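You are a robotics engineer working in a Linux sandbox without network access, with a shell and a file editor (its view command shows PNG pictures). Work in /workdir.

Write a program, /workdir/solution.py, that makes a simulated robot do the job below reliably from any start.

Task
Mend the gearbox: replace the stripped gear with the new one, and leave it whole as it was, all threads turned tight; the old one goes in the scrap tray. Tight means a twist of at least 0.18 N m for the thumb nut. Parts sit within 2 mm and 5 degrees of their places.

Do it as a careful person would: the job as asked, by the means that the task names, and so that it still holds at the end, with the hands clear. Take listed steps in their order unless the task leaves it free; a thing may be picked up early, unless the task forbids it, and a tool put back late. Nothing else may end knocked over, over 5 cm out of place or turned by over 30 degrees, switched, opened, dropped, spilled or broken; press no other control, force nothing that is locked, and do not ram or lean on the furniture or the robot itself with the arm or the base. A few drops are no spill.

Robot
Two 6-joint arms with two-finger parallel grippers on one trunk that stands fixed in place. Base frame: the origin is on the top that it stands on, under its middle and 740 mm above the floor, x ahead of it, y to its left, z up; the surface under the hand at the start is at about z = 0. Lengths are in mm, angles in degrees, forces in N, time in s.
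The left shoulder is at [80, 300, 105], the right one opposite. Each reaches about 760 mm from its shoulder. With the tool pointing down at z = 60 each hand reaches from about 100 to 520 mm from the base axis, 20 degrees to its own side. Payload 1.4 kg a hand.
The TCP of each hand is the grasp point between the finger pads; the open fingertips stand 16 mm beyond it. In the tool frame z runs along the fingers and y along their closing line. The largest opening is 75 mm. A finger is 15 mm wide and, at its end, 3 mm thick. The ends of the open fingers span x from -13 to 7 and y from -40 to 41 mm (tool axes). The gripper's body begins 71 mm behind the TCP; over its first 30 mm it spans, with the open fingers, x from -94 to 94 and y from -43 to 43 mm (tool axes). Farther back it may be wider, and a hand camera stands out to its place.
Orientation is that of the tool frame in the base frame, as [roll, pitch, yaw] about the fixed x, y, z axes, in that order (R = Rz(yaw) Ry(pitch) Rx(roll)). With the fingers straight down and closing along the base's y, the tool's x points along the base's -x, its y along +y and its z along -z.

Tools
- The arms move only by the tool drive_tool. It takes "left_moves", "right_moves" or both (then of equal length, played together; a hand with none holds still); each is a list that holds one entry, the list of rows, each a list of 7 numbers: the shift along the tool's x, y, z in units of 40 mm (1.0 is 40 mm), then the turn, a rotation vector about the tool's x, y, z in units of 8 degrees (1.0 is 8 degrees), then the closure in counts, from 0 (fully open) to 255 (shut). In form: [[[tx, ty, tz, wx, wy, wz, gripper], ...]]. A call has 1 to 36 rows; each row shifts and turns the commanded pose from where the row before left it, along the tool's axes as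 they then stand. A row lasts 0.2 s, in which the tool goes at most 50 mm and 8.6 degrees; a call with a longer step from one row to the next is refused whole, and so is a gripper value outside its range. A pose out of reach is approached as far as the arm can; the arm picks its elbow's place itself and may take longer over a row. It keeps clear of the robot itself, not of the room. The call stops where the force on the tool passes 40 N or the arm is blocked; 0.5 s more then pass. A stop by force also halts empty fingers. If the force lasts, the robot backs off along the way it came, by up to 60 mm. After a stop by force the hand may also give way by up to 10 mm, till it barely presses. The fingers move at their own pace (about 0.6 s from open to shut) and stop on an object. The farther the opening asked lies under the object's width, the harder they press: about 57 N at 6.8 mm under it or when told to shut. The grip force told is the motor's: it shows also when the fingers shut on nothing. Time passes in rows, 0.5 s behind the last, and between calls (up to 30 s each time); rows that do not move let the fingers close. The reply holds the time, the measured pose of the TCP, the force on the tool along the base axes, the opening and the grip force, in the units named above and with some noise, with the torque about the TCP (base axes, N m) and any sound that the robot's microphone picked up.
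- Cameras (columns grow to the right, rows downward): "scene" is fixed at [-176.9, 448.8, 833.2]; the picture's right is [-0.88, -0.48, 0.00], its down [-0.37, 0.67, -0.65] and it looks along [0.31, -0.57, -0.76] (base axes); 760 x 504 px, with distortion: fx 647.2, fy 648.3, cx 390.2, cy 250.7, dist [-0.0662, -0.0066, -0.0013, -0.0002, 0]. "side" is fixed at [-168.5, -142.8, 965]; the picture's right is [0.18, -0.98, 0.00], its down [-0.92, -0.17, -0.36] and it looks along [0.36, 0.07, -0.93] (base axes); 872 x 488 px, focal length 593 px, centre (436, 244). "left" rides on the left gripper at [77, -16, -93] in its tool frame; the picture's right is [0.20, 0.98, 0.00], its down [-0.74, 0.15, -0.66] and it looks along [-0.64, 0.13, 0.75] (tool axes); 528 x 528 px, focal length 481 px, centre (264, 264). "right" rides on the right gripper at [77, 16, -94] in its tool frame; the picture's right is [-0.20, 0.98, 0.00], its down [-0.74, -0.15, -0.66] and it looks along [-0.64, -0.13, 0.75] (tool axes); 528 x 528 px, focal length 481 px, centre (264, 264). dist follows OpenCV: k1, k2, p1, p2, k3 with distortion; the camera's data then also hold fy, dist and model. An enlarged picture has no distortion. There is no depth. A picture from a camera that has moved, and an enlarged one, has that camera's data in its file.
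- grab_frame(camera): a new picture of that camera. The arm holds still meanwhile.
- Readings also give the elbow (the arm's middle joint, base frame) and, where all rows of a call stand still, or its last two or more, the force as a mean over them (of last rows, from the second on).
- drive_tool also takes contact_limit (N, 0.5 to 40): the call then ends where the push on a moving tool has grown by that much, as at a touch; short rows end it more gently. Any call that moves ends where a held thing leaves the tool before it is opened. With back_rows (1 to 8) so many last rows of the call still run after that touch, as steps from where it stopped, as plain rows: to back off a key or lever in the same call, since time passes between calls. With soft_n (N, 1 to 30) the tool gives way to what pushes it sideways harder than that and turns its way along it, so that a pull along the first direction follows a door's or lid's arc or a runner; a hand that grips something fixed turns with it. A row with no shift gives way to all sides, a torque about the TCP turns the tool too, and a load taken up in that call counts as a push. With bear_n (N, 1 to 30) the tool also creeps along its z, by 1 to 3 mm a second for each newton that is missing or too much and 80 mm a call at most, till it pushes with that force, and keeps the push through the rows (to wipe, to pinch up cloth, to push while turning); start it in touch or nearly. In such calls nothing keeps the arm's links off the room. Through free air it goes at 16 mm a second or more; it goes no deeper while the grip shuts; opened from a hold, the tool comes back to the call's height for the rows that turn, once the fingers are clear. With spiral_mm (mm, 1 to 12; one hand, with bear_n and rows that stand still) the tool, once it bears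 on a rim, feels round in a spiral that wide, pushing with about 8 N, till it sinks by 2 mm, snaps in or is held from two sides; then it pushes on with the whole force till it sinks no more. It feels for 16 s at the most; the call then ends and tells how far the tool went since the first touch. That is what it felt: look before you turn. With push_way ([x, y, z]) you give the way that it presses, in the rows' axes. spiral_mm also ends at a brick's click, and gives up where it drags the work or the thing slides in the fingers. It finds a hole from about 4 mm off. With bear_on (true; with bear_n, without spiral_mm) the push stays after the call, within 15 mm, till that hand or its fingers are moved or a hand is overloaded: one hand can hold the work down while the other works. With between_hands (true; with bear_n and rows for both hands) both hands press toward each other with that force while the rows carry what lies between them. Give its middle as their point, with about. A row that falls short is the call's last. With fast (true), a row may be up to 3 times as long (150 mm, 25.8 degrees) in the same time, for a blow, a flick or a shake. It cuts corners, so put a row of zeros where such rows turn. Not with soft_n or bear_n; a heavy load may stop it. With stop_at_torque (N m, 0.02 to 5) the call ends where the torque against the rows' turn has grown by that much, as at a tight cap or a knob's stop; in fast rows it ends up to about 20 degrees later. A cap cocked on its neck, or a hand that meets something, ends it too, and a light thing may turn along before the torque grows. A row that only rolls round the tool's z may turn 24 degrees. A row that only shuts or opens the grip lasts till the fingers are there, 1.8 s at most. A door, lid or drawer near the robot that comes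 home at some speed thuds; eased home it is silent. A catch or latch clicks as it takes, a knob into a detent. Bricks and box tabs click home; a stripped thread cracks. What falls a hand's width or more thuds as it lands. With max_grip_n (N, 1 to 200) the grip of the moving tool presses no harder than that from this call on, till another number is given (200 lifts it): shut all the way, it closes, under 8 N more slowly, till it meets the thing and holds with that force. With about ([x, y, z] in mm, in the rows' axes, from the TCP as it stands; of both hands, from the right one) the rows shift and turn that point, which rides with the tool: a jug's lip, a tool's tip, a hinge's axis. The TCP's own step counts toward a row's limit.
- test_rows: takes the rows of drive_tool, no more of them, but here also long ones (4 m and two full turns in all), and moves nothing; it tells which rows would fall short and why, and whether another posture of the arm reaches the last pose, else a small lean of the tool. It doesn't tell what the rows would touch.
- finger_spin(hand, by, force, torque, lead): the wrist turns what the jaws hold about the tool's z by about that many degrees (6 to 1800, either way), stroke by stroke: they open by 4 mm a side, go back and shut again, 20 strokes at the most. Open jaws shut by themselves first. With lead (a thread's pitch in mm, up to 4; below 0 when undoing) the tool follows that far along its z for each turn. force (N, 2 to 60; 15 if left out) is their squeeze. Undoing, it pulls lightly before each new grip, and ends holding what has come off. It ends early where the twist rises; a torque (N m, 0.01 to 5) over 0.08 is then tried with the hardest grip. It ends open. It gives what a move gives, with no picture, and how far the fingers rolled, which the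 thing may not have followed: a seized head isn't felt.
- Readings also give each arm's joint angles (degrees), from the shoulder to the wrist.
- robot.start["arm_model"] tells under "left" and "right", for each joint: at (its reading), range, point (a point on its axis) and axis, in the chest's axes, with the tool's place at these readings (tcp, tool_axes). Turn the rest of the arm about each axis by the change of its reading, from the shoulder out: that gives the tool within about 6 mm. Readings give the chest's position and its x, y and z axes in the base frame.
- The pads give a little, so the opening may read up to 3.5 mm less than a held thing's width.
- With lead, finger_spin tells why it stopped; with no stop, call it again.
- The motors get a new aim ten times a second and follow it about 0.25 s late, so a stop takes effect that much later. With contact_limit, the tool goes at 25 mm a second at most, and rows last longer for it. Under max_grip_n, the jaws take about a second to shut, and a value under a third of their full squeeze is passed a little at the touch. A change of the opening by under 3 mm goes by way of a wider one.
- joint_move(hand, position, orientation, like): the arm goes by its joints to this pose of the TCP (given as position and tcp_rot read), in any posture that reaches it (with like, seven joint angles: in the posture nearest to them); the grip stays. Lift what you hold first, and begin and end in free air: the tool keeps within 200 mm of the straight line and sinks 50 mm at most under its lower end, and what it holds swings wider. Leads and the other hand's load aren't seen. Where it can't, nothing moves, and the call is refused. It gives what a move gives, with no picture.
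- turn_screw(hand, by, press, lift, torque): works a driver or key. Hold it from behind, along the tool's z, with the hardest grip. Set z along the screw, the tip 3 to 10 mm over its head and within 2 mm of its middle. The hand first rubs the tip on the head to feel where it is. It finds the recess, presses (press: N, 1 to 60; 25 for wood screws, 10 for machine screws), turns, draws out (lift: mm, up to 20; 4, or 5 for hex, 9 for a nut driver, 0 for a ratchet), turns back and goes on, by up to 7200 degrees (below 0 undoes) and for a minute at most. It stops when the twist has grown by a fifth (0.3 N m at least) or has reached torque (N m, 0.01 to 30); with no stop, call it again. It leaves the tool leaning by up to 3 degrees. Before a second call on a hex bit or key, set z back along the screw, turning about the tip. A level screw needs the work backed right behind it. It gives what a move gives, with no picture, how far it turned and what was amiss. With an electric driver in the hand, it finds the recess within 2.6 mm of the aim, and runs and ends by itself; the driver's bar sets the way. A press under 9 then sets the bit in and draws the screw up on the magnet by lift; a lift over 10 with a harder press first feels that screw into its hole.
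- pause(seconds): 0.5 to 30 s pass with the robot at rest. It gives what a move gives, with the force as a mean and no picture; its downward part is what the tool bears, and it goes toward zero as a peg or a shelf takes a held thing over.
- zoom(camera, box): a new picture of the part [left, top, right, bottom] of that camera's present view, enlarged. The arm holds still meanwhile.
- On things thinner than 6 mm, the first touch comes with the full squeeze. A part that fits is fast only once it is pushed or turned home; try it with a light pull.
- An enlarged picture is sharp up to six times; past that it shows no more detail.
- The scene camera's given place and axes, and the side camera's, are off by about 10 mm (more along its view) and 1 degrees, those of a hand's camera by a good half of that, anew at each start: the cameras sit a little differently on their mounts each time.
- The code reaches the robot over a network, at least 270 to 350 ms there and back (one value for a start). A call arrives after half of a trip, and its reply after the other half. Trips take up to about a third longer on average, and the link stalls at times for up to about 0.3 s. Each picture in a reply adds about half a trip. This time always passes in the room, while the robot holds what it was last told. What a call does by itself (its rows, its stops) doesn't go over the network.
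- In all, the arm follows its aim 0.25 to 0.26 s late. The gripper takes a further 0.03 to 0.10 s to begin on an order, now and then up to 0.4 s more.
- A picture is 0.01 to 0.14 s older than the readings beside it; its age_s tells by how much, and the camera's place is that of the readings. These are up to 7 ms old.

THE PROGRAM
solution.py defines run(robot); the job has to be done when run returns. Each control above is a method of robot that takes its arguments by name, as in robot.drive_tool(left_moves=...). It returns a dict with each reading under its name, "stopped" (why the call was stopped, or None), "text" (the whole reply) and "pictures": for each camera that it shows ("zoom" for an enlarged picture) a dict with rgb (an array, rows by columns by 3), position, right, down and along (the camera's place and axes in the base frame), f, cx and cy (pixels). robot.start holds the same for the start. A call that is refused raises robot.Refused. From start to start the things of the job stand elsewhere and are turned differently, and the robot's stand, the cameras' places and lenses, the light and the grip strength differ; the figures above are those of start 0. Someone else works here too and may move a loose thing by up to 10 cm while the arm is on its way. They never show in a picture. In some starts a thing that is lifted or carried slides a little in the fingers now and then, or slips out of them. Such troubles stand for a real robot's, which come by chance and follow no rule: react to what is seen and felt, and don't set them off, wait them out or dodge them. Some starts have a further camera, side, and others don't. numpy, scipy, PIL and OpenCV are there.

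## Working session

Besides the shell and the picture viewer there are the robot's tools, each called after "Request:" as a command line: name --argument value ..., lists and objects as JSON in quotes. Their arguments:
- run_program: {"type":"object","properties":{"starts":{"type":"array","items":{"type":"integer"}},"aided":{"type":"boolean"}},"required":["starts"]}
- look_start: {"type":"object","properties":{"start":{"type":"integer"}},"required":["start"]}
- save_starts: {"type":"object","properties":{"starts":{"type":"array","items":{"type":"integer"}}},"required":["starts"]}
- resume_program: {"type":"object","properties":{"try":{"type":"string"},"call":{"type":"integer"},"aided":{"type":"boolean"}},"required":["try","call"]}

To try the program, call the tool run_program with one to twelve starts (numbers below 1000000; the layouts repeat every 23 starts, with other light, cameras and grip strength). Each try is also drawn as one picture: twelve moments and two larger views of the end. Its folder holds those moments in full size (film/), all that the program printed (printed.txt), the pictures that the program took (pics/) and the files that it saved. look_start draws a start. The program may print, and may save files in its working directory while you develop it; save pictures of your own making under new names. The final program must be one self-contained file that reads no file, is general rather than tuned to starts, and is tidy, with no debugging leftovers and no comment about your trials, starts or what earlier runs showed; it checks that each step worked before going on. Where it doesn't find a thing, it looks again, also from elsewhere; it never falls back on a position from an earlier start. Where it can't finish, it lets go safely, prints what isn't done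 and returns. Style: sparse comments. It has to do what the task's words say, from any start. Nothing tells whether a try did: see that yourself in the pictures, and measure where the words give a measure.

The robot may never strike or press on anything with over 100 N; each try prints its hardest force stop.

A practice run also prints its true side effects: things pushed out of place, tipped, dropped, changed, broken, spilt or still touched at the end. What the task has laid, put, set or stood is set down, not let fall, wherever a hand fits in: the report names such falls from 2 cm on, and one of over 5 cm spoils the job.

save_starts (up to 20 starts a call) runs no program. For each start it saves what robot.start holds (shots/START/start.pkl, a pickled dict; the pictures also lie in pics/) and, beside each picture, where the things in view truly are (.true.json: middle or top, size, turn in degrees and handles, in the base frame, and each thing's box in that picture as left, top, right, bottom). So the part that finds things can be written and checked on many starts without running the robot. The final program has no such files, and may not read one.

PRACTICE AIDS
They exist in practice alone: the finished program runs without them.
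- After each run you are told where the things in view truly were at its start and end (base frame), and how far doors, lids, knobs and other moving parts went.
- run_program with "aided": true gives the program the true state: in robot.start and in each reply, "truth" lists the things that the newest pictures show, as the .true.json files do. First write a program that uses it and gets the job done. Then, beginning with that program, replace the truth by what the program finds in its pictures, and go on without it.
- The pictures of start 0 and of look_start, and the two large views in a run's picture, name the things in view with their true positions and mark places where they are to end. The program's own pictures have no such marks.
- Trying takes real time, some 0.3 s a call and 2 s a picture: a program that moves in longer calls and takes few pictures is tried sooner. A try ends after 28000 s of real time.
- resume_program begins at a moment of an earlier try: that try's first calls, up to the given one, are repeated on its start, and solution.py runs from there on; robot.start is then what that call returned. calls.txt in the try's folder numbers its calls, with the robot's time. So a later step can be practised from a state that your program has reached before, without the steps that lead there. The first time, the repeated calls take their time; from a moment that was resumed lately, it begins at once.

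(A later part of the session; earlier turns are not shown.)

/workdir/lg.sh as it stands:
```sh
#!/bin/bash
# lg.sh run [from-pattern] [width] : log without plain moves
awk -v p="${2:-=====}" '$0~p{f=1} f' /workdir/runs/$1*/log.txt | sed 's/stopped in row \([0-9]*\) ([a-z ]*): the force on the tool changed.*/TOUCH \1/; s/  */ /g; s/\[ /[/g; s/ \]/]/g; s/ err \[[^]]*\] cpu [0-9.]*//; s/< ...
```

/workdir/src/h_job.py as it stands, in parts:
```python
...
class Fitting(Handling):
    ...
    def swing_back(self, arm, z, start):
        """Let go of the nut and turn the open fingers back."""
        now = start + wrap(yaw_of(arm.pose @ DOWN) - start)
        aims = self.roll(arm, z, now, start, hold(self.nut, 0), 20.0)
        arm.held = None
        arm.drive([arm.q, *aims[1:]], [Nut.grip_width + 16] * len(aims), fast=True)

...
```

Request:
run_program --starts '[1,3,4]'

```text
start 1: the program ran to its end; ended at 379 s after 245 calls; force stops 0; side effects: none; picture: runs/018_start1/film.png
truly, at the start (base frame, mm): wrist gearbox middle [311.0, -164.0, 46.0], turned -91.0 degrees; steel pinion middle [312.0, -129.0, 56.0], turned -76.0 degrees; output gear middle [311.0, -210.0, 56.0], turned -82.0 degrees; new gear middle [133.0, -152.0, 10.0], turned -124.0 degrees; clear cover middle [311.0, -164.0, 76.0], turned -91.0 degrees; thumb nut middle [311.0, -164.0, 93.0], turned -91.0 degrees; stripped gear middle [311.0, -164.0, 56.0], turned -91.0 degrees; scrap tray top [210.0, 180.0, 4.0], turned -90.0 degrees; lid middle [525.0, 240.0, 153.0], turned -80.0 degrees; penetrating oil can middle [525.0, 240.0, 81.0], turned -80.0 degrees; spacer sleeve middle [260.0, 290.0, 15.0], turned -80.0 degrees; leaflet middle [478.0, -80.0, 133.0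], turned -86.0 degrees; scrap tray middle [210.0, 180.0, 15.0], turned -90.0 degrees; parts bin middle [525.0, -510.0, 63.0], turned -90.0 degrees
truly, at the end (base frame, mm): wrist gearbox middle [311.0, -164.0, 46.0], turned -91.0 degrees; steel pinion middle [312.0, -129.0, 56.0], turned -75.0 degrees; output gear middle [311.0, -210.0, 56.0], turned -82.0 degrees; new gear middle [312.0, -164.0, 56.0], turned -91.0 degrees; clear cover middle [200.0, -499.0, 8.0], turned 150.0 degrees; thumb nut middle [205.0, -55.0, 9.0], turned -73.0 degrees; stripped gear middle [212.0, 181.0, 14.0], turned 150.0 degrees; scrap tray top [210.0, 180.0, 4.0], turned -90.0 degrees; spacer sleeve middle [260.0, 290.0, 15.0], turned -80.0 degrees; scrap tray middle [210.0, 180.0, 15.0], turned -90.0 degrees; parts bin middle [525.0, -510.0, 63.0], turned -90.0 degrees; lid middle [525.0, 240.0, 153.0], turned -80.0 degrees; penetrating oil can middle [525.0, 240.0, 81.0], turned -80.0 degrees; leaflet middle [478.0, -80.0, 133.0], turned -86.0 degrees
GAVE UP the right hand finds no way there

start 3: the program ran to its end; ended at 38 s after 25 calls; force stops 0; side effects: none; picture: runs/018_start3/film.png
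truly, at the start (base frame, mm): wrist gearbox middle [157.0, 97.0, 46.0], turned -60.0 degrees; steel pinion middle [139.0, 128.0, 56.0], turned -45.0 degrees; output gear middle [180.0, 58.0, 56.0], turned -51.0 degrees; new gear middle [82.0, -162.0, 10.0], turned 87.0 degrees; clear cover middle [157.0, 97.0, 76.0], turned -60.0 degrees; thumb nut middle [157.0, 97.0, 93.0], turned -60.0 degrees; stripped gear middle [157.0, 97.0, 56.0], turned -60.0 degrees; scrap tray top [210.0, 380.0, 4.0], turned -90.0 degrees; parts bin middle [525.0, -310.0, 63.0], turned -90.0 degrees; scrap tray middle [210.0, 380.0, 15.0], turned -90.0 degrees; spacer sleeve middle [260.0, 490.0, 15.0], turned -80.0 degrees; lid middle [525.0, 440.0, 153.0], turned -80.0 degrees; penetrating oil can middle [525.0, 440.0, 81.0], turned -80.0 degrees; leaflet middle [414.0, 38.0, 133.0], turned -89.0 degrees
truly, at the end (base frame, mm): wrist gearbox middle [157.0, 97.0, 46.0], turned -60.0 degrees; steel pinion middle [139.0, 128.0, 56.0], turned -45.0 degrees; output gear middle [180.0, 58.0, 56.0], turned -51.0 degrees; new gear middle [82.0, -162.0, 10.0], turned 87.0 degrees; clear cover middle [157.0, 97.0, 76.0], turned -60.0 degrees; thumb nut middle [157.0, 97.0, 93.0], turned -60.0 degrees; stripped gear middle [157.0, 97.0, 56.0], turned -60.0 degrees; scrap tray top [210.0, 380.0, 4.0], turned -90.0 degrees; scrap tray middle [210.0, 380.0, 15.0], turned -90.0 degrees; spacer sleeve middle [260.0, 490.0, 15.0], turned -80.0 degrees; lid middle [525.0, 440.0, 153.0], turned -80.0 degrees; penetrating oil can middle [525.0, 440.0, 81.0], turned -80.0 degrees; knurled nut middle [245.0, -758.0, 7.0], turned -90.0 degrees; parts bin middle [525.0, -310.0, 63.0], turned -90.0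 degrees; knurled nut middle [245.0, -814.0, 7.0], turned -90.0 degrees; brass roller middle [120.0, -815.0, 19.0], turned -90.0 degrees
GAVE UP the right hand finds no way there

start 4: the program ran to its end; ended at 768 s after 501 calls; force stops 0; side effects: none; picture: runs/018_start4/film.png
truly, at the start (base frame, mm): wrist gearbox middle [265.0, -46.0, 46.0], turned -71.0 degrees; steel pinion middle [253.0, -12.0, 56.0], turned -56.0 degrees; output gear middle [279.0, -89.0, 56.0], turned -62.0 degrees; new gear middle [180.0, -217.0, 10.0], turned 105.0 degrees; clear cover middle [265.0, -46.0, 76.0], turned -71.0 degrees; thumb nut middle [265.0, -46.0, 93.0], turned -71.0 degrees; stripped gear middle [265.0, -46.0, 56.0], turned -71.0 degrees; scrap tray top [210.0, 180.0, 4.0], turned -90.0 degrees; lid middle [525.0, 240.0, 153.0], turned -80.0 degrees; leaflet middle [500.0, -134.0, 133.0], turned -94.0 degrees; penetrating oil can middle [525.0, 240.0, 81.0], turned -80.0 degrees; spacer sleeve middle [260.0, 290.0, 15.0], turned -80.0 degrees; scrap tray middle [210.0, 180.0, 15.0], turned -90.0 degrees; parts bin middle [525.0, -510.0, 63.0], turned -90.0 degrees
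truly, at the end (base frame, mm): wrist gearbox middle [265.0, -45.0, 46.0], turned -74.0 degrees; steel pinion middle [255.0, -12.0, 56.0], turned -59.0 degrees; output gear middle [278.0, -89.0, 56.0], turned -65.0 degrees; new gear middle [265.0, -46.0, 56.0], turned 107.0 degrees; clear cover middle [265.0, -46.0, 76.0], turned -74.0 degrees; thumb nut middle [265.0, -45.0, 93.0], turned -32.0 degrees; stripped gear middle [206.0, 181.0, 14.0], turned -132.0 degrees; scrap tray top [210.0, 180.0, 4.0], turned -90.0 degrees; spacer sleeve middle [260.0, 290.0, 15.0], turned -80.0 degrees; scrap tray middle [210.0, 180.0, 15.0], turned -90.0 degrees; parts bin middle [525.0, -510.0, 63.0], turned -90.0 degrees; lid middle [525.0, 240.0, 153.0], turned -80.0 degrees; penetrating oil can middle [525.0, 240.0, 81.0], turned -80.0 degrees; leaflet middle [500.0, -134.0, 133.0], turned -94.0 degrees
GAVE UP the cover is not on the shaft
```

```bash
cd /workdir; for r in 1 3 4; do echo == $r; grep -h "=====\|TROUBLE\|TWIST\|WRIGGLE\|GAVE\|CRASH\|spots" runs/018_start$r/log.txt | cut -c1-170 | head -32; done; ./lg.sh 018_start3 "." 170 | head -30
```

```text
== 1
[0 0] ===== survey call 0 real 0
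[10 12] ===== remove_nut call 10 real 18
[60 131] spots (0.3, 210.0, -110.0) (0.4, 210.0, -50.0) (0.4, 270.0, -320.0)
[68 142] ===== remove_cover call 68 real 247
[83 160] spots (0.6, 270.0, -400.0) (0.6, 270.0, -400.0) (0.6, 280.0, -390.0)
[87 169] TROUBLE Slipped the cover slipped out of the fingers drive<follow<set_down<lay_aside<put_aside
[128 232] ===== scrap_old_gear call 128 real 352
[163 278] TROUBLE Trouble the stripped gear met something on its way down set_down<scrap_old_gear<attempt<run<<module><_run_code
[177 296] ===== fit_new_gear call 177 real 423
[220 346] ===== fit_cover call 220 real 488
[233 364] TROUBLE OutOfReach the right hand finds no way there approach<go<go_to_box<slide_on<fit<fit_cover
[234 366] TROUBLE OutOfReach the right hand finds no way there approach<go<go_to_box<slide_on<fit<fit_cover
[234 366] TROUBLE OutOfReach the right hand finds no way there approach<go<go_to_box<slide_on<fit<fit_cover
[234 366] TROUBLE OutOfReach the right hand finds no way there approach<go<go_to_box<slide_on<fit<fit_cover
[234 366] TROUBLE OutOfReach the right hand finds no way there approach<go<go_to_box<slide_on<fit<fit_cover
[234 366] TROUBLE OutOfReach the right hand finds no way there approach<go<go_to_box<slide_on<fit<fit_cover
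[234 366] TROUBLE Trouble the right hand finds no way there attempt<run<<module><_run_code<_run_module_as_main
[234 366] GAVE UP the right hand finds no way there
[234 366] spots (0.9, 200.0, -500.0) (0.9, 270.0, -520.0) (0.9, 180.0, -500.0)
== 3
[0 0] ===== survey call 0 real 0
[10 14] ===== remove_nut call 10 real 21
[14 24] TROUBLE OutOfReach the right hand finds no way there approach<go<go_to_box<reach_for_nut<straddle_nut<unscrew
[16 26] TROUBLE OutOfReach the right hand finds no way there approach<go<go_to_box<reach_for_nut<straddle_nut<unscrew
[18 28] TROUBLE OutOfReach the right hand finds no way there approach<go<go_to_box<reach_for_nut<straddle_nut<unscrew
[20 31] TROUBLE OutOfReach the right hand finds no way there approach<go<go_to_box<reach_for_nut<straddle_nut<unscrew
[22 34] TROUBLE OutOfReach the right hand finds no way there approach<go<go_to_box<reach_for_nut<straddle_nut<unscrew
[24 36] TROUBLE OutOfReach the right hand finds no way there approach<go<go_to_box<reach_for_nut<straddle_nut<unscrew
[24 36] TROUBLE Trouble the right hand finds no way there attempt<run<<module><_run_code<_run_module_as_main
[24 36] GAVE UP the right hand finds no way there
== 4
[0 0] ===== survey call 0 real 0
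[10 13] ===== remove_nut call 10 real 21
[62 133] spots (0.3, 160.0, -80.0) (0.5, 270.0, -230.0) (0.6, 270.0, -290.0)
[70 145] ===== remove_cover call 70 real 260
[81 158] spots (0.9, 280.0, -390.0) (0.9, 280.0, -390.0) (1.1, 260.0, -500.0)
[89 170] ===== scrap_old_gear call 89 real 296
[123 207] ===== fit_new_gear call 123 real 340
[159 249] ===== fit_cover call 159 real 392
[185 282] WRIGGLE 80.6 1.5 [-0.  -0.  67.6 -0.1  0.1 -0.1]
[190 287] ===== fit_nut call 190 real 443
[211 314] TROUBLE Trouble the right arm was stopped: out of reach drive<follow<settle<line_up<start_nut
[277 418] TWIST 0.015
[297 464] TWIST 0.002
[313 499] TWIST 0.03
[329 534] TWIST 0.025
[333 545] TROUBLE Slipped the thumb nut slipped out of the fingers drive<wind<tighten<fit_nut<attempt
[363 584] TWIST 0.185
[369 594] TWIST 0.562
[373 597] TROUBLE Slipped the cover is not on the shaft is_seated<fit_nut<attempt<run<<module>
[418 658] TWIST 0.37
[422 660] TROUBLE Slipped the cover is not on the shaft is_seated<fit_nut<attempt<run<<module>
[452 702] TWIST 0.387
[456 704] TROUBLE Slipped the cover is not on the shaft is_seated<fit_nut<attempt<run<<module>
[493 757] TWIST 0.34
[497 760] TROUBLE Slipped the cover is not on the shaft is_seated<fit_nut<attempt<run<<module>
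[497 760] TROUBLE Trouble the cover is not on the shaft attempt<run<<module><_run_code<_run_module_as_main
[497 760] GAVE UP the cover is not on the shaft
[0 0] ===== survey call 0 real 0
[1 2] l survey<attempt 8 p [216.5 430.6 176.3] F [0. 0.2 0.1] Tz 0.02 w 75.1 0.0
[2 2] mount left [3. -7.3 0.6 0.9 -0.5 0.5] 0.91
[3 6] r survey<attempt 10 p [214.4 -430.3 176.3] F [0.1 0.1 0.1] Tz 0.05 w 75.0 0.0
[4 6] mount right [-8.5 1.2 3.7 0.5 -0.1 -0.4] 0.89
[6 6] hints gearbox [156. 103.] [162. 101.] [156. 103.] [162. 101.]
[6 6] ranked l 40 [1.6 2.3 2.3 2.4] [44. -27. 113. 80. 69. -54.] cpu 0.0
[9 14] l approach<go<gaze 19 p [171.2 158.6 178.3] F [0. -0.6 0.4] Tz 0.0 w 75.1 0.1
[10 14] look l gearbox [698.7 -1848.8 96.3 -41.5 -10.3 -77.] 0.69
[10 14] ===== remove_nut call 10 real 21
[11 18] r open<straddle_nut<unscrew<remove_nut 1 p [214.5 -430.2 176.3] F [-0.3 1.1 0.3] Tz 0.03 w 47.9 0.1
[11 18] ranked l 1 [1.2] [-40. -15. 105. 78. 90. 0.] cpu 0.0
[14 24] l approach<park<go 19 p [215.9 432.3 177.9] F [-0.5 -0.7 0.9] Tz -0.02 w 75.1 0.0
[14 24] ranked r 0 [] cpu 0.0
[14 24] TROUBLE OutOfReach the right hand finds no way there approach<go<go_to_box<reach_for_nut<straddle_nut<unscrew
[15 25] r open<back_off<attempt 1 p [214.6 -430.2 176.4] F [0.1 0. -0.4] Tz -0.01 w 58.2 0.1
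[16 26] r open<straddle_nut<unscrew<remove_nut 1 p [214.6 -430.2 176.4] F [-0.3 0.6 -0.1] Tz 0.01 w 48.0 0.0
[16 26] ranked r 0 [] cpu 0.0
[16 26] TROUBLE OutOfReach the right hand finds no way there approach<go<go_to_box<reach_for_nut<straddle_nut<unscrew
[17 27] r open<back_off<attempt 1 p [214.6 -430.2 176.4] F [-0.2 0.1 -0.4] Tz -0.01 w 57.9 0.1
[18 28] r open<straddle_nut<unscrew<remove_nut 1 p [214.6 -430.2 176.4] F [0.7 -1.4 -0.3] Tz -0.01 w 47.6 0.2
[18 28] ranked r 0 [] cpu 0.0
[18 28] TROUBLE OutOfReach the right hand finds no way there approach<go<go_to_box<reach_for_nut<straddle_nut<unscrew
[19 30] r open<back_off<attempt 1 p [214.6 -430.2 176.4] F [-0.3 -0.1 0.1] Tz 0.03 w 57.9 0.0
[20 31] r open<straddle_nut<unscrew<remove_nut 1 p [214.6 -430.2 176.4] F [0.5 0.4 0.7] Tz 0.0 w 48.1 0.1
[20 31] ranked r 0 [] cpu 0.0
[20 31] TROUBLE OutOfReach the right hand finds no way there approach<go<go_to_box<reach_for_nut<straddle_nut<unscrew
[21 32] r open<back_off<attempt 1 p [214.6 -430.2 176.4] F [0.3 0.1 -0.1] Tz -0.01 w 58.1 0.1
[22 34] r open<straddle_nut<unscrew<remove_nut 1 p [214.6 -430.2 176.4] F [0.6 -0.5 0.3] Tz 0.01 w 48.2 0.1
[22 34] ranked r 0 [] cpu 0.0
```

```bash
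cd /workdir && ./lg.sh 018_start4 "===== fit_cover" 210 | grep -v "r settle\|grip \|seconds=\|swing_back" | sed 's/stopped in row \([0-9]*\) (right hand): the torque grew.*/TORQ \1/; s/<tighten<fit_nut<attempt//; s/fast=True//' | sed -n 8,118p | cut -c1-150
```

```text
[168 259] settled [0.2 0.2 -0.1 0. 0.2 0.1]
[169 261] r shut<pick_up<fetch<fit 2 p [257.6 -494.9 21.5] F [0.7 -0.6 1.9] Tz -0.02 w 25.0 51.1
[170 262] r rise<pick_up<fetch 2 p [258. -494.6 39.4] F [0.1 -0.4 -1.] Tz 0.03 w 25.0 50.6
[171 262] ranked r 1 [0.3] [46. 21. 79. 81. 89. 30.] cpu 0.0
[174 268] r approach<go<go_to_box 19 p [268. -48.4 129.1] F [-0.3 -0.4 0.] Tz 0.02 w 25.0 50.7
[175 268] look r gearbox [269.2 -46.2 0.1 0.1 -0.1 -70.6] 0.88 sits [0.5 2. 107.3 0. -0.4 0.3]
[178 272] settled [0.7 0.6 0.1 -0. 0.3 -0.]
[179 272] look r gearbox [269. -46. -0. 0.1 -0.1 -70.6] 0.9 sits [-0.2 -0.6 96.2 0. 0.2 -0.2]
[180 275] r feel<slide_on<fit 11 contact_limit=5.0 p [265.8 -48.2 101.9] F [-0.3 -0.6 -1.5] Tz -0.02 w 25.0 50.9 TOUCH 7
[181 275] look r gearbox [269.4 -46.1 -0. 0. -0. -70.6] 0.91 sits [-0.1 -0.6 80.4 0.1 0.2 -0.2]
[182 276] settled [0.2 0.2 0.2 -0.1 0.1 0.1]
[183 278] r feel<slide_on<fit 6 contact_limit=5.0 p [266.1 -48.2 102.2] F [-1. -0.8 -0.4] Tz 0.03 w 25.0 50.0 TOUCH 3
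[184 278] look r gearbox [269.5 -46.3 -0. 0. -0. -70.6] 0.91 sits [-0.1 -0.7 80.6 0.2 0. -0.2]
[185 282] r wriggle<slide_on<fit 17 bear_n=3 p [266.5 -48. 89.5] F [-1.2 -0.5 0.7] Tz -0.01 w 25.0 50.3
[185 282] WRIGGLE 80.6 1.5 [-0. -0. 67.6 -0.1 0.1 -0.1]
[186 284] r feel<slide_on<fit 2 contact_limit=5.0 p [266.3 -47.7 89.9] F [-1.4 -0.2 -0.2] Tz -0.03 w 25.0 50.2 TOUCH 2
[187 284] look r gearbox [269.3 -46.1 0.1 0. 0. -70.6] 0.91 sits [0. -0. 68.3 0. 0. -0.]
[188 286] r open<slide_on<fit<fit_cover 1 p [266.9 -47.2 90.3] F [-1.3 0. -0.7] Tz -0.03 w 40.2 0.0
[189 287] r slide_on<fit<fit_cover 2 p [264.8 -48.9 116.6] F [-0.8 -0.3 0.2] Tz -0.02 w 40.2 0.0
[190 287] look r gearbox [269.3 -46.3 0.1 -0. 0. -70.6] 0.89
[190 287] seat cover [0. 0.1 68. -0. 0. -0.1] 0.87
[190 287] ===== fit_nut call 190 real 443
[191 289] r open<pick_up<fetch<fit_nut 1 p [265.4 -48.6 117.2] F [-0.2 0.1 -1.3] Tz 0.02 w 51.9 0.1
[191 289] ranked r 125 [0.3 0.3 0.3 0.3] [18. 1. 120. 60. 90. 2.] cpu 0.1
[194 292] r approach<go<pick_up 9 p [265.7 -228.1 50.7] F [-0.2 0.7 1.] Tz 0.02 w 51.9 0.1
[195 292] look r thumb nut [269.2 -230.8 -0.7 0.9 0.6 -40.3] 0.84
[196 294] settled [1.4 -0.6 -0.7 0.1 0.5 -0.2]
[197 294] look r thumb nut [269.3 -231.3 -0.7 0.7 0.5 -40.3] 0.83
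[199 297] settled [0. 0.9 0.5 -0. 0. -0.3]
[200 298] r shut<pick_up<fetch<fit_nut 2 p [263.9 -229.1 18.4] F [0.1 -0.7 0.9] Tz 0.01 w 30.3 40.1
[201 299] r rise<pick_up<fetch 2 p [265.6 -229.7 37.3] F [0.6 -0.2 -0.3] Tz 0.01 w 30.3 41.0
[202 299] ranked r 39 [0.3 0.3 0.3 0.3] [47. 20. 81. 79. 89. 29.] cpu 0.1
[205 303] r approach<go<go_to_box 9 p [266.6 -47. 128.2] F [-1.2 -0.8 -0.6] Tz 0.04 w 30.3 40.1
[206 303] look r gearbox [270.4 -46.9 -0. 0. -0. -70.8] 0.89 sits [-1.6 2.3 108.3 0.1 -0.3 30.7]
[209 309] settled [0.5 1. -0.3 0.2 -0.1 -0.3]
[210 309] look r gearbox [270.3 -46.6 0.4 0. 0. 109.2] 0.85 sits [-1.1 1.9 95.7 -0.1 -0.4 -74.2]
[211 314] TROUBLE Trouble the right arm was stopped: out of reach drive<follow<settle<line_up<start_nut
[212 315] r feel<draw_up<back_off 2 contact_limit=9.0 p [267.5 -52.8 117.6] F [0.8 1.8 0.] Tz -0.01 w 30.3 40.4
[213 315] ranked r 11 [1. 1.8 1.8 2.] [56. 23. 77. 85. 91. -41.] cpu 0.0
[216 320] r approach<go<go_to_box 12 p [267.8 -51.7 128.2] F [0.6 0.2 0.6] Tz -0.03 w 30.3 40.4
[217 320] look r gearbox [270.7 -46.8 0.4 0.4 0.2 109.] 0.83 sits [0.2 -1.9 106. -0.1 1.3 -68.7]
[219 325] settled [-0. 0.1 -0.5 0. -0.3 0.2]
[220 325] look r gearbox [271. -46.3 0.4 0.2 -0.2 109.1] 0.77 sits [-0.6 1.2 96.5 0.4 -0.8 5.5]
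[221 327] settled [-0.5 0. 0.3 -0.1 0.1 -0.1]
[222 327] look r gearbox [270.9 -46.3 0.1 0.1 -0.1 109.2] 0.78 sits [-1. 0.8 95.9 -0.1 -0.2 5.7]
[223 329] settled [0.4 0.2 0.5 -0. -0. 0.]
[224 331] r feel<start_nut<fit_nut 8 contact_limit=3.0 p [268.9 -51.6 110.2] F [-0.1 0.7 1.] Tz 0.03 w 30.3 40.1 TOUCH 7
[225 335] r start_nut<fit_nut<attempt 16 bear_n=3 p [263.6 -51.6 111.2] F [-0.1 1.8 6.1] Tz 0.0 w 30.3 40.0
[226 337] r feel<comes_off<start_nut 6 contact_limit=5.0 p [264.5 -50.3 116.9] F [-0.2 0.8 -0.3] Tz 0.01 w 30.3 40.0
[227 337] look r gearbox [270.6 -47.2 -0.1 -0.2 0. 109.2] 0.77 sits [0.2 0.9 95.9 2.3 -3.9 -103.9]
[230 344] settled [0.1 -0.6 -0.7 0.2 0. -0.2]
[231 344] look r gearbox [270.3 -46.7 -0. 0.1 -0.1 109.2] 0.77 sits [0.5 1.8 95.4 -3. -3.9 5.8]
[233 348] settled [-0.2 -0.3 0.7 -0.2 -0.1 -0.1]
[234 348] look r gearbox [271. -47. 0.1 0.1 -0.1 109.1] 0.77 sits [0.5 1.6 94.8 -0.2 -0.6 6.1]
[237 351] settled [0. 0.4 -0.3 -0. 0.3 0.1]
[238 354] r feel<start_nut<fit_nut 8 contact_limit=3.0 p [269.3 -53.1 110.3] F [-1.5 -0.9 0.2] Tz -0.01 w 30.3 40.5 TOUCH 8
[239 358] r start_nut<fit_nut<attempt 16 bear_n=3 p [263.4 -51.5 111.4] F [-0.7 0.1 2.6] Tz 0.02 w 30.3 40.4
[240 360] r feel<comes_off<start_nut 6 contact_limit=5.0 p [264.6 -50. 115.9] F [0.6 -0.1 -1.] Tz 0.01 w 30.3 40.8
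[241 360] look r gearbox [270.4 -47.5 -0.1 -0.3 -0. 109.1] 0.78 sits [0.8 0.5 94.6 2.3 -4.9 -103.8]
[244 367] settled [0.2 0.1 -0.1 0. -0.1 -0.]
[245 367] look r gearbox [270.4 -47. -0.1 0.1 -0.1 109.1] 0.77 sits [0.2 2.2 95.6 -2.7 -2.2 5.9]
[246 369] settled [-0.3 -0.3 -0.5 -0. 0. -0.3]
[247 369] look r gearbox [270.3 -46.9 -0. 0. -0. 109.2] 0.77 sits [-0. 0.9 96.1 -0.1 -2. 6.2]
[249 372] settled [-0.2 -0.2 0.2 0.1 0.2 0.]
[250 375] r feel<start_nut<fit_nut 8 contact_limit=3.0 p [268. -54.1 110.] F [-0.2 0.2 0.9] Tz 0.03 w 30.3 39.9 TOUCH 8
[251 379] r start_nut<fit_nut<attempt 16 bear_n=3 p [265. -50.7 109.6] F [0.6 0.1 1.3] Tz 0.07 w 30.3 40.4
[252 381] r feel<comes_off<start_nut 6 contact_limit=5.0 p [265. -50.6 110.] F [-0.9 -0.4 -0.1] Tz 0.04 w 30.3 40.5 TOUCH 4
[253 382] r feel<comes_off<start_nut 6 contact_limit=7.0 p [264.8 -50.6 110.1] F [0.9 1.4 -0.4] Tz 0.01 w 30.3 40.6 TOUCH 3
[254 383] r open<start_nut<fit_nut<attempt 1 p [263.9 -51.2 110.3] F [0.8 -0.7 0.2] Tz 0.0 w 48.4 0.0
[255 384] r rise<start_nut<fit_nut 2 p [263.8 -49.9 130.] F [1. -0.3 0.1] Tz 0.02 w 48.4 0.0
[255 384] ranked r 42 [0.3 0.3 0.3 0.3] [47. 21. 79. 81. 89. 30.] cpu 0.1
[258 387] r approach<go<go_to_box 7 p [264.8 -49.7 129.] F [0.1 0.5 -0.3] Tz 0.04 w 48.4 0.0
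[259 387] look r gearbox [271.2 -47.8 -0.8 -0.4 0.1 108.9] 0.77
[260 391] r straddle_nut<tighten<fit_nut 10 p [269. -49.1 126.] F [-0.1 0.8 -0.2] Tz 0.0 w 48.4 0.1
[261 391] look r gearbox [270.8 -48.5 -0.5 -0.1 0.3 -71.] 0.81
[262 396] r straddle_nut<tighten<fit_nut 10 p [267.8 -46.9 126.1] F [0.9 1.3 1.3] Tz -0.03 w 48.4 0.1
[263 396] look r gearbox [269.6 -47.6 -0.2 -0.3 0. -70.8] 0.86
[264 399] r straddle_nut<tighten<fit_nut 10 p [265.2 -49.3 126.8] F [1.2 0.8 1.3] Tz -0.02 w 48.4 0.0
[265 399] look r gearbox [269.5 -47.8 -0.1 -0.2 -0.2 109.2] 0.83
[266 399] look r gearbox [269.2 -48.1 -0.3 -0.1 -0.1 109.2] 0.84
[266 399] seat thumb nut [-0.1 0.1 89.6 0.6 -0.3 0.] 0.78
[270 405] settled [-0.4 0.8 0. 0.2 0.4 0.2]
[271 408] r wind 10  stop_at_torque=0.12 p [265.8 -49.5 108.3] F [-0.6 0.9 1.] Tz -0.03 w 30.1 39.5 TORQ 5
[273 413] r wind 12 fast=False stop_at_torque=0.31 p [266. -49.3 108.9] F [1.6 2.2 2.1] Tz 0.09 w 29.9 40.8
[274 414] r twist_felt<tighten<fit_nut 1 p [265.6 -48.9 108.8] F [-0.7 -1.4 0.9] Tz 0.07 w 29.9 40.2
[277 418] TWIST 0.015
[279 422] r wind 10  stop_at_torque=0.12 p [268.4 -49.3 108.1] F [2.8 2.9 2.1] Tz 0.04 w 30.4 39.8
[281 425] look r gearbox [269.4 -48.8 -0.4 -0.1 -0.2 109.1] 0.83
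[281 425] seat thumb nut [-0.1 0.1 89.2 0.6 -0.3 -0.] 0.8
[282 430] r wind 10  stop_at_torque=0.12 p [268.9 -49.8 107.9] F [1. 2.6 3.2] Tz 0.01 w 30.1 40.6
[284 436] r wind 10  stop_at_torque=0.12 p [268.8 -49.4 106.6] F [2.1 2.2 4.9] Tz 0.02 w 30.2 40.3
[286 442] r wind 10  stop_at_torque=0.12 p [269.7 -49.8 106.7] F [0.1 2.8 0.4] Tz 0.04 w 30.4 40.7
[288 445] look r gearbox [268.9 -48.9 -0.4 -0.2 -0.2 109.1] 0.8
[288 445] seat thumb nut [-0.2 -0. 88.2 0.7 -0.3 0.] 0.8
[289 449] r wind 10  stop_at_torque=0.12 p [268.5 -48.9 105.6] F [1. 1.5 3.4] Tz 0.03 w 30.1 40.2
[291 454] r wind 10  stop_at_torque=0.12 p [265.3 -50. 107.8] F [0.3 -0.4 2.1] Tz -0.07 w 30.3 41.1 TORQ 3
[293 459] r wind 12 fast=False stop_at_torque=0.31 p [265.5 -49.2 106.6] F [-0.8 -1. -0.2] Tz 0.03 w 30.1 40.4
[294 460] r twist_felt<tighten<fit_nut 1 p [265.8 -49. 106.7] F [0.6 0.1 -0.5] Tz 0.06 w 30.1 40.1
[297 464] TWIST 0.002
[299 466] look r gearbox [268.4 -49.1 -0.3 -0.1 -0.1 109.1] 0.8
[299 466] seat thumb nut [-0.2 0. 87.5 0.6 -0.4 -0.] 0.8
[300 470] r wind 10  stop_at_torque=0.12 p [269. -49.3 105.8] F [1.3 0.7 0.2] Tz 0.03 w 30.4 40.2
[302 476] r wind 10  stop_at_torque=0.12 p [268.7 -49. 105.7] F [0.5 1. -0.2] Tz 0.03 w 30.4 40.3
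[304 482] r wind 10  stop_at_torque=0.12 p [268.7 -50.1 105.4] F [2.5 3.3 0.1] Tz 0.02 w 30.4 40.1
[306 484] look r gearbox [268.3 -49.5 -0.4 -0.1 -0.1 109.1] 0.79
[306 484] seat thumb nut [-0.2 0. 86.4 0.6 -0.5 -0.] 0.8
[307 488] r wind 10  stop_at_torque=0.12 p [268.5 -48.9 104.4] F [0. 0.7 0.1] Tz -0.01 w 30.3 40.3 TORQ 10
[309 494] r wind 12 fast=False stop_at_torque=0.31 p [266.2 -48.9 106.1] F [1.7 0.5 2.] Tz 0.0 w 30.3 40.0
[310 496] r twist_felt<tighten<fit_nut 1 p [266. -48.7 106.] F [-1. -1.4 0.2] Tz 0.06 w 30.3 40.7
[313 499] TWIST 0.03
[315 504] r wind 10  stop_at_torque=0.12 p [269. -49.2 104.5] F [-0.4 2.1 0.4] Tz 0.06 w 30.6 40.7
```

```bash
cd /workdir && ./lg.sh 018_start4 "^.315 " 210 | grep -v "r settle\|grip \|straddle\|look r\|ranked" | sed 's/stopped in row \([0-9]*\) (right hand): the torque grew.*/TORQ \1/; s/<tighten<fit_nut<attempt//; s/fast=True//; s/r .* seconds=0.5//' | sed -n 1,58p | cut -c1-150
```

```text
[315 504] r wind 10  stop_at_torque=0.12 p [269. -49.2 104.5] F [-0.4 2.1 0.4] Tz 0.06 w 30.6 40.7
[316 507] r swing_back 9  p [265. -51.1 105.9] F [-0.7 0.9 -0.9] Tz -0.05 w 47.8 0.1
[317 507] seat thumb nut [-0.2 -0. 85.6 0.6 -0.3 -0.] 0.78
[318 511] r wind 10  stop_at_torque=0.12 p [268.7 -49.6 103.8] F [1.7 3.8 -0.5] Tz -0.02 w 30.7 41.1
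[319 514] r swing_back 9  p [265.3 -48.7 106.4] F [1.1 0.4 0.4] Tz -0.04 w 47.7 0.1
[320 517] r wind 10  stop_at_torque=0.12 p [269.3 -49.7 102.7] F [1.5 3.8 0.] Tz 0.06 w 30.3 40.7
[321 520] r swing_back 9  p [264.2 -50.2 105.5] F [-0.1 1.4 0.3] Tz 0.0 w 47.8 0.1
[322 522] r wind 10  stop_at_torque=0.12 p [265.4 -50.4 105.2] F [0.3 0.8 0.4] Tz -0.02 w 30.6 40.3 TORQ 2
[323 523] r swing_back 2  p [264.6 -51.2 104.3] F [-0.5 -1.5 -0.5] Tz 0.0 w 47.5 0.0
[324 523] seat thumb nut [-0.2 0. 84.7 0.6 -0.5 0.] 0.81
[325 530] r wind 12 fast=False stop_at_torque=0.31 p [266. -49.7 103.5] F [-2. 0.3 1.9] Tz 0.02 w 30.7 40.5
[326 530] r twist_felt<tighten<fit_nut 1 p [265.9 -49.6 103.4] F [0.7 0.5 2.6] Tz 0.06 w 30.7 40.3
[327 532]  p [266. -49.6 103.4] F [0. -0.3 1.5] Tz 0.02 w 30.7 41.0
[328 533]  p [265.9 -49.6 103.4] F [-1.9 0.1 1.9] Tz 0.01 w 30.7 39.9
[329 534]  p [265.9 -49.6 103.4] F [-0.9 -0.6 1.2] Tz 0.01 w 30.7 40.0
[329 534] TWIST 0.025
[330 536] r swing_back 3  p [265.2 -49.6 102.9] F [0.5 1. 0.4] Tz -0.01 w 47.6 0.1
[331 539] r wind 10  stop_at_torque=0.12 p [269.3 -49.6 102.4] F [0.9 4. -0.5] Tz 0.3 w 30.6 40.2
[332 542] r swing_back 9  p [265.7 -49.8 106.3] F [1.4 0.6 -0.6] Tz -0.01 w 47.9 0.0
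[333 545] r wind 10  stop_at_torque=0.12 p [282.5 -58.2 101.2] F [-1.5 -1. -0.5] Tz -0.04 w 22.5 0.0 stopped in row 10 (right hand): the held thing le
[333 545] TROUBLE Slipped the thumb nut slipped out of the fingers drive<wind
[334 546] r open<back_off<attempt 1 p [280.6 -56.9 101.5] F [0.7 -0.1 -0.8] Tz 0.03 w 32.4 0.0
[335 548] r rise<back_off<attempt 3 p [279.9 -57.6 129.7] F [1.4 1.2 0.] Tz 0.03 w 32.4 0.0
[336 549] r open<gaze<trace<attempt 1 p [280.3 -57.4 130.] F [0.1 -0.2 -0.5] Tz -0.01 w 74.7 0.0
[339 553] r approach<go<gaze 13 p [252.2 -78.3 148.1] F [0.9 0.2 0.] Tz 0.01 w 74.7 0.1
[340 553] seat thumb nut [0. 0.1 83.5 0. -0.1 -0.] 0.83
[344 558] r approach<go<go_to_box 6 p [265.1 -47.7 124.6] F [0.9 0.8 0.4] Tz -0.03 w 48.0 0.0
[352 569] seat thumb nut [-0.1 0.1 83.5 0.5 -0.2 0.] 0.81
[356 574] settled [-0.5 -1. -1. 0.1 -0.2 -0.1]
[357 576] r wind 10  stop_at_torque=0.12 p [265.8 -49.7 103.7] F [-1. 0.5 2.5] Tz 0.05 w 30.7 40.5 TORQ 3
[358 577] r swing_back 2  p [263.7 -51.2 102.3] F [0.2 0.8 -0.2] Tz 0.01 w 48.1 0.1
[359 579] r wind 12 fast=False stop_at_torque=0.31 p [265.1 -49.2 103.4] F [-0.9 0. 2.5] Tz -0.15 w 30.6 40.4 TORQ 5
[360 580] r twist_felt<tighten<fit_nut 1 p [266. -49.9 103.2] F [-2.3 -1.8 -0.7] Tz 0.17 w 30.6 40.5
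[361 582]  p [266. -49.8 103.2] F [-1.8 -1.2 -0.1] Tz 0.19 w 30.6 40.0
[362 583]  p [266. -49.8 103.2] F [-1.3 -0.7 0.3] Tz 0.17 w 30.6 39.8
[363 584]  p [266. -49.8 103.2] F [-2.1 -1.5 -0.1] Tz 0.21 w 30.6 40.0
[363 584] TWIST 0.185
[364 586] r swing_back 2  p [264.4 -50.1 102.8] F [0.7 0.6 0.5] Tz 0.0 w 48.0 0.0
[365 589] r wind 12 fast=False stop_at_torque=0.31 p [267.5 -46.3 102.9] F [-1.6 0.4 -0.7] Tz 0.65 w 30.5 38.9
[366 590] r twist_felt<tighten<fit_nut 1 p [267.4 -45.9 102.7] F [0.2 0.8 0.1] Tz 0.73 w 30.6 39.6
[367 592]  p [267.6 -45.9 102.8] F [0.7 0.2 0.3] Tz 0.57 w 30.6 39.5
[368 593]  p [267.6 -45.8 102.8] F [-0.5 0.5 -0.1] Tz 0.56 w 30.6 40.1
[369 594]  p [267.6 -45.8 102.8] F [1. 0.3 -0.1] Tz 0.39 w 30.6 40.0
[369 594] TWIST 0.562
[370 596] r swing_back 3  p [262. -52.2 104.7] F [-0.4 -1.1 -1.1] Tz 0.01 w 47.6 0.2
[371 597] r rise<tighten<fit_nut 2 p [261.9 -52.1 126.5] F [-0.6 -0.5 0.3] Tz 0.01 w 47.6 0.2
[372 597] seat thumb nut [-0.1 0.1 83.5 0.4 -0.1 0.] 0.79
[373 597] not there cover [269.6 -48.8 68. -0.1 -0. 108.7] 0.9
[373 597] seat cover None 0.9
[373 597] TROUBLE Slipped the cover is not on the shaft is_seated<fit_nut<attempt
[374 600] r open<back_off<attempt 1 p [261.7 -52.1 126.2] F [0.3 0.1 -0.2] Tz 0.01 w 57.6 0.1
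[375 602] r open<gaze<trace<attempt 1 p [261.7 -52.1 126.2] F [-1. 0.3 0.3] Tz 0.0 w 74.5 0.1
[378 604] r approach<go<gaze 5 p [248.6 -78.6 149.4] F [0.5 1.2 0.9] Tz 0.04 w 74.5 0.0
[379 604] not there cover [270. -48.9 67.7 0.1 0.1 108.6] 0.79
[379 604] seat cover None 0.79
[381 604] hints cover [261. -501.] [16. 42.] [274. 284.] [18. 42.] [17. 42.] [256. -120.]
[384 610] r approach<go<gaze 12 p [239.2 -510.9 136.4] F [-0.1 0.5 -0.3] Tz -0.01 w 74.5 0.1
[385 610] not there cover [269.6 -48.9 68.2 -0. -0. 108.7] 0.0
```

```bash
cd /workdir && ./lg.sh 018_start1 "^.83 " 210 | grep -v "r settle\|settled" | sed -n 1,75p | cut -c1-160
```

```text
[83 160] grip cover [-0.4 -0.1 -21.7 -0. 0. 19.2]
[83 160] spots (0.6, 270.0, -400.0) (0.6, 270.0, -400.0) (0.6, 280.0, -390.0)
[83 160] ranked r 26 [2.8 2.8 2.8 2.9] [-36. -5. 124. 62. 90. 71.] cpu 0.0
[86 168] r approach<go<bring_over 25 p [266.1 -398.8 65.3] F [-0.5 0.1 -0.2] Tz 0.0 w 24.9 53.6
[87 169] r set_down<lay_aside<put_aside 2 p [266.2 -397.8 43.1] F [0.8 -0.9 0.6] Tz -0.01 w 25.2 0.0
[87 169] TROUBLE Slipped the cover slipped out of the fingers drive<follow<set_down<lay_aside<put_aside
[88 170] r open<back_off<attempt 1 p [266.9 -397.3 41.8] F [-0.2 -0.2 -0.3] Tz -0.02 w 35.1 0.2
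[89 171] r rise<back_off<attempt 2 p [266.6 -397.3 58.2] F [-1. -0.7 -1.5] Tz 0.01 w 35.1 0.1
[91 171] hints cover [21. 46.] [284. -110.] [240. -523.] [244. 441.] [268. 296.] [348. -99.]
[91 171] ranked r 1 [0.2] [-40. -15. 105. 78. 90. 0.] cpu 0.0
[94 177] r approach<park<go 12 p [215.9 -430.9 175.5] F [-0.5 0.3 -0.7] Tz 0.0 w 35.1 0.1
[94 177] ranked l 126 [2. 2. 2.2 2.2] [88. -6. 108. 78. 80. -92.] cpu 0.1
[97 185] l approach<go<gaze 32 p [85.2 56.1 132.2] F [0.3 0.2 0.7] Tz 0.03 w 75.1 0.1
[98 185] not there cover [269. -399.6 23.3 -0. 0. -90.] 0.0
[98 185] not there cover [-675.9 159.5 -8.5 -1. 7. 172.2] 0.54
[98 185] not there cover [-425.1 123.2 60.4 -6. 6. 171.8] 0.55
[98 185] look l cover NOT SEEN 0.55
[99 188] r open<gaze<find<trace 1 p [215.7 -430.8 175.5] F [-0.3 -0.8 -0.3] Tz 0.01 w 75.1 0.1
[99 188] ranked l 1 [1.2] [-40. -15. 105. 78. 90. 0.] cpu 0.0
[102 195] l approach<park<go 29 p [214.1 427.2 176.7] F [-0.3 0.7 -0.6] Tz 0.0 w 75.1 0.0
[102 195] ranked r 119 [0.7 0.7 0.7 0.8] [37. 9. 91. 83. 85. 55.] cpu 0.1
[105 199] r approach<go<gaze 10 p [248.1 -95.3 148.3] F [-0.8 -0.9 -1.3] Tz -0.01 w 75.1 0.0
[106 199] not there cover [279.1 -388.2 8.3 -6.7 -3. -75.8] 0.71
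[106 199] not there cover [641.5 -231.5 14.9 -3.8 11.5 167.8] 0.53
[106 199] not there cover [708.2 -229.7 -21. -9.7 14.7 74.7] 0.47
[106 199] not there cover [378. -138.5 55. 3.2 0.4 90.2] 0.41
[106 199] not there cover [557.7 -209.3 58.8 -1. 9.8 167.4] 0.5
[106 199] look r cover NOT SEEN 0.5
[106 199] ranked r 122 [0.6 0.6 0.6 0.6] [-55. 4. 96. 80. 85. 82.] cpu 0.1
[109 206] r approach<go<gaze 16 p [269. -501.3 146.4] F [-0.4 1.2 -0.6] Tz 0.0 w 75.1 0.0
[110 206] not there cover [271.5 -401.1 12.6 1. 2.5 -88.5] 0.83
[110 206] not there cover [259. -671.5 5.9 2. -2.5 59.2] 0.37
[110 206] not there cover [-123.8 -497.7 -0.4 -6.6 -0.9 38.7] 0.32
[110 206] not there cover [245.5 -693.7 -7.4 -3.7 1.9 59.3] 0.39
[110 206] not there cover [262.2 -669. 78.6 2.5 0.8 60.8] 0.6
[110 206] look r cover NOT SEEN 0.6
[110 206] ranked r 1 [0.2] [-40. -15. 105. 78. 90. 0.] cpu 0.0
[113 213] r approach<park<go 13 p [218.6 -427.6 176.8] F [-0.3 0. 0.4] Tz -0.03 w 75.1 0.0
[113 213] ranked l 129 [1.2 1.2 1.2 1.5] [-32. -4. 105. 83. 93. -32.] cpu 0.1
[116 216] l approach<go<gaze 6 p [214.4 432.9 141.7] F [-0.5 0.2 -0.5] Tz 0.0 w 75.1 0.0
[117 216] not there cover [269. -399.6 23.3 -0. 0. -90.] 0.0
[117 216] not there cover [577.8 770.3 18. 4.7 -10. 29.3] 0.45
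[117 216] not there cover [228.4 466.8 58.5 6. -0.8 2.7] 0.35
[117 216] look l cover NOT SEEN 0.35
[117 216] ranked l 134 [1.9 2. 2.1 2.1] [-11. -21. 119. 78. 81. -70.] cpu 0.1
[120 221] l approach<go<gaze 9 p [227.1 347.3 130.2] F [-0.2 -0.9 0.2] Tz 0.03 w 75.1 0.0
[121 221] not there cover [269. -399.6 23.3 -0. 0. -90.] 0.0
[121 221] not there cover [502. 48.2 -5.8 -3.3 -7.8 136.2] 0.46
[121 221] not there cover [266.6 279.2 -15.9 -3.2 2. 8.4] 0.32
[121 221] not there cover [666.5 -458.9 -17.1 -7. 5.7 118.9] 0.54
[121 221] not there cover [367.5 14.5 75.3 -6.8 -9. 127.2] 0.49
[121 221] not there cover [441. 115.5 22.5 -4. -0.6 -172.6] 0.54
[121 221] not there cover [239.3 321.8 58.5 3.2 -0.4 5.2] 0.27
[121 221] look l cover NOT SEEN 0.27
[121 221] ranked l 1 [1.2] [-40. -15. 105. 78. 90. 0.] cpu 0.0
[124 229] l approach<park<go 13 p [216.1 427.7 176.4] F [0.3 0. -0.5] Tz -0.01 w 75.1 0.1
[124 229] ranked r 126 [0.6 0.6 0.7 0.7] [-30. -6. 106. 81. 85. 68.] cpu 0.1
[127 232] r approach<go<gaze 9 p [277.5 -365.3 145.8] F [0. -0.2 0.3] Tz -0.02 w 75.1 0.0
[128 232] look r cover [267.7 -400.5 0. 0.3 0.6 -89.2] 0.89
[128 232] ===== scrap_old_gear call 128 real 352
[130 232] hints scrap tray [214. 184.] [214. 184.] [214. 184.]
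[130 232] ranked r 1 [0.2] [-40. -15. 105. 78. 90. -0.] cpu 0.0
[133 237] r approach<park<go 9 p [215.8 -429.3 175.4] F [0.5 0. 0.2] Tz 0.0 w 75.1 0.0
[133 237] ranked l 125 [3.3 3.4 3.6 3.6] [72. -10. 116. 85. 113. 114.] cpu 0.1
[136 241] l approach<go<gaze 12 p [150.7 118.4 116.] F [-0.6 -0.5 0.2] Tz 0.01 w 75.1 0.1
[137 241] look l scrap tray [205.4 154.9 6.3 1.9 -0.5 93.6] 0.64
[138 244] r open<lift_off<scrap_old_gear<attempt 1 p [216.1 -429. 175.7] F [0.6 -0.5 -0.5] Tz -0.01 w 32.5 0.1
[138 244] ranked l 1 [1.2] [-40. -15. 105. 78. 90. -0.] cpu 0.0
[141 247] l approach<park<go 10 p [214.6 432.3 175.2] F [0.9 0.6 0.] Tz 0.03 w 75.1 0.0
[141 247] ranked r 24 [0.5 0.7 0.8 0.9] [35. 10. 95. 76. 90. -47.] cpu 0.0
[144 252] r approach<go<go_to_box 17 p [313.1 -162.6 125.6] F [-1.6 -0.7 0.] Tz 0.0 w 32.5 0.0
[145 252] look r gearbox [314.3 -163.6 -0. -0.1 0. -90.6] 0.83
[149 257] look r gearbox [314. -163.4 0.2 0. 0. -90.6] 0.81
[153 262] r shut<lift_off<scrap_old_gear<attempt 2 p [314.8 -161.8 70.6] F [0.5 0.4 2.] Tz 0.04 w 16.5 43.6
[154 266] r feel<draw_up<lift_off 11 contact_limit=9.0 p [315.9 -160.7 121.2] F [-1.2 0. -0.6] Tz 0.01 w 16.5 43.8
```

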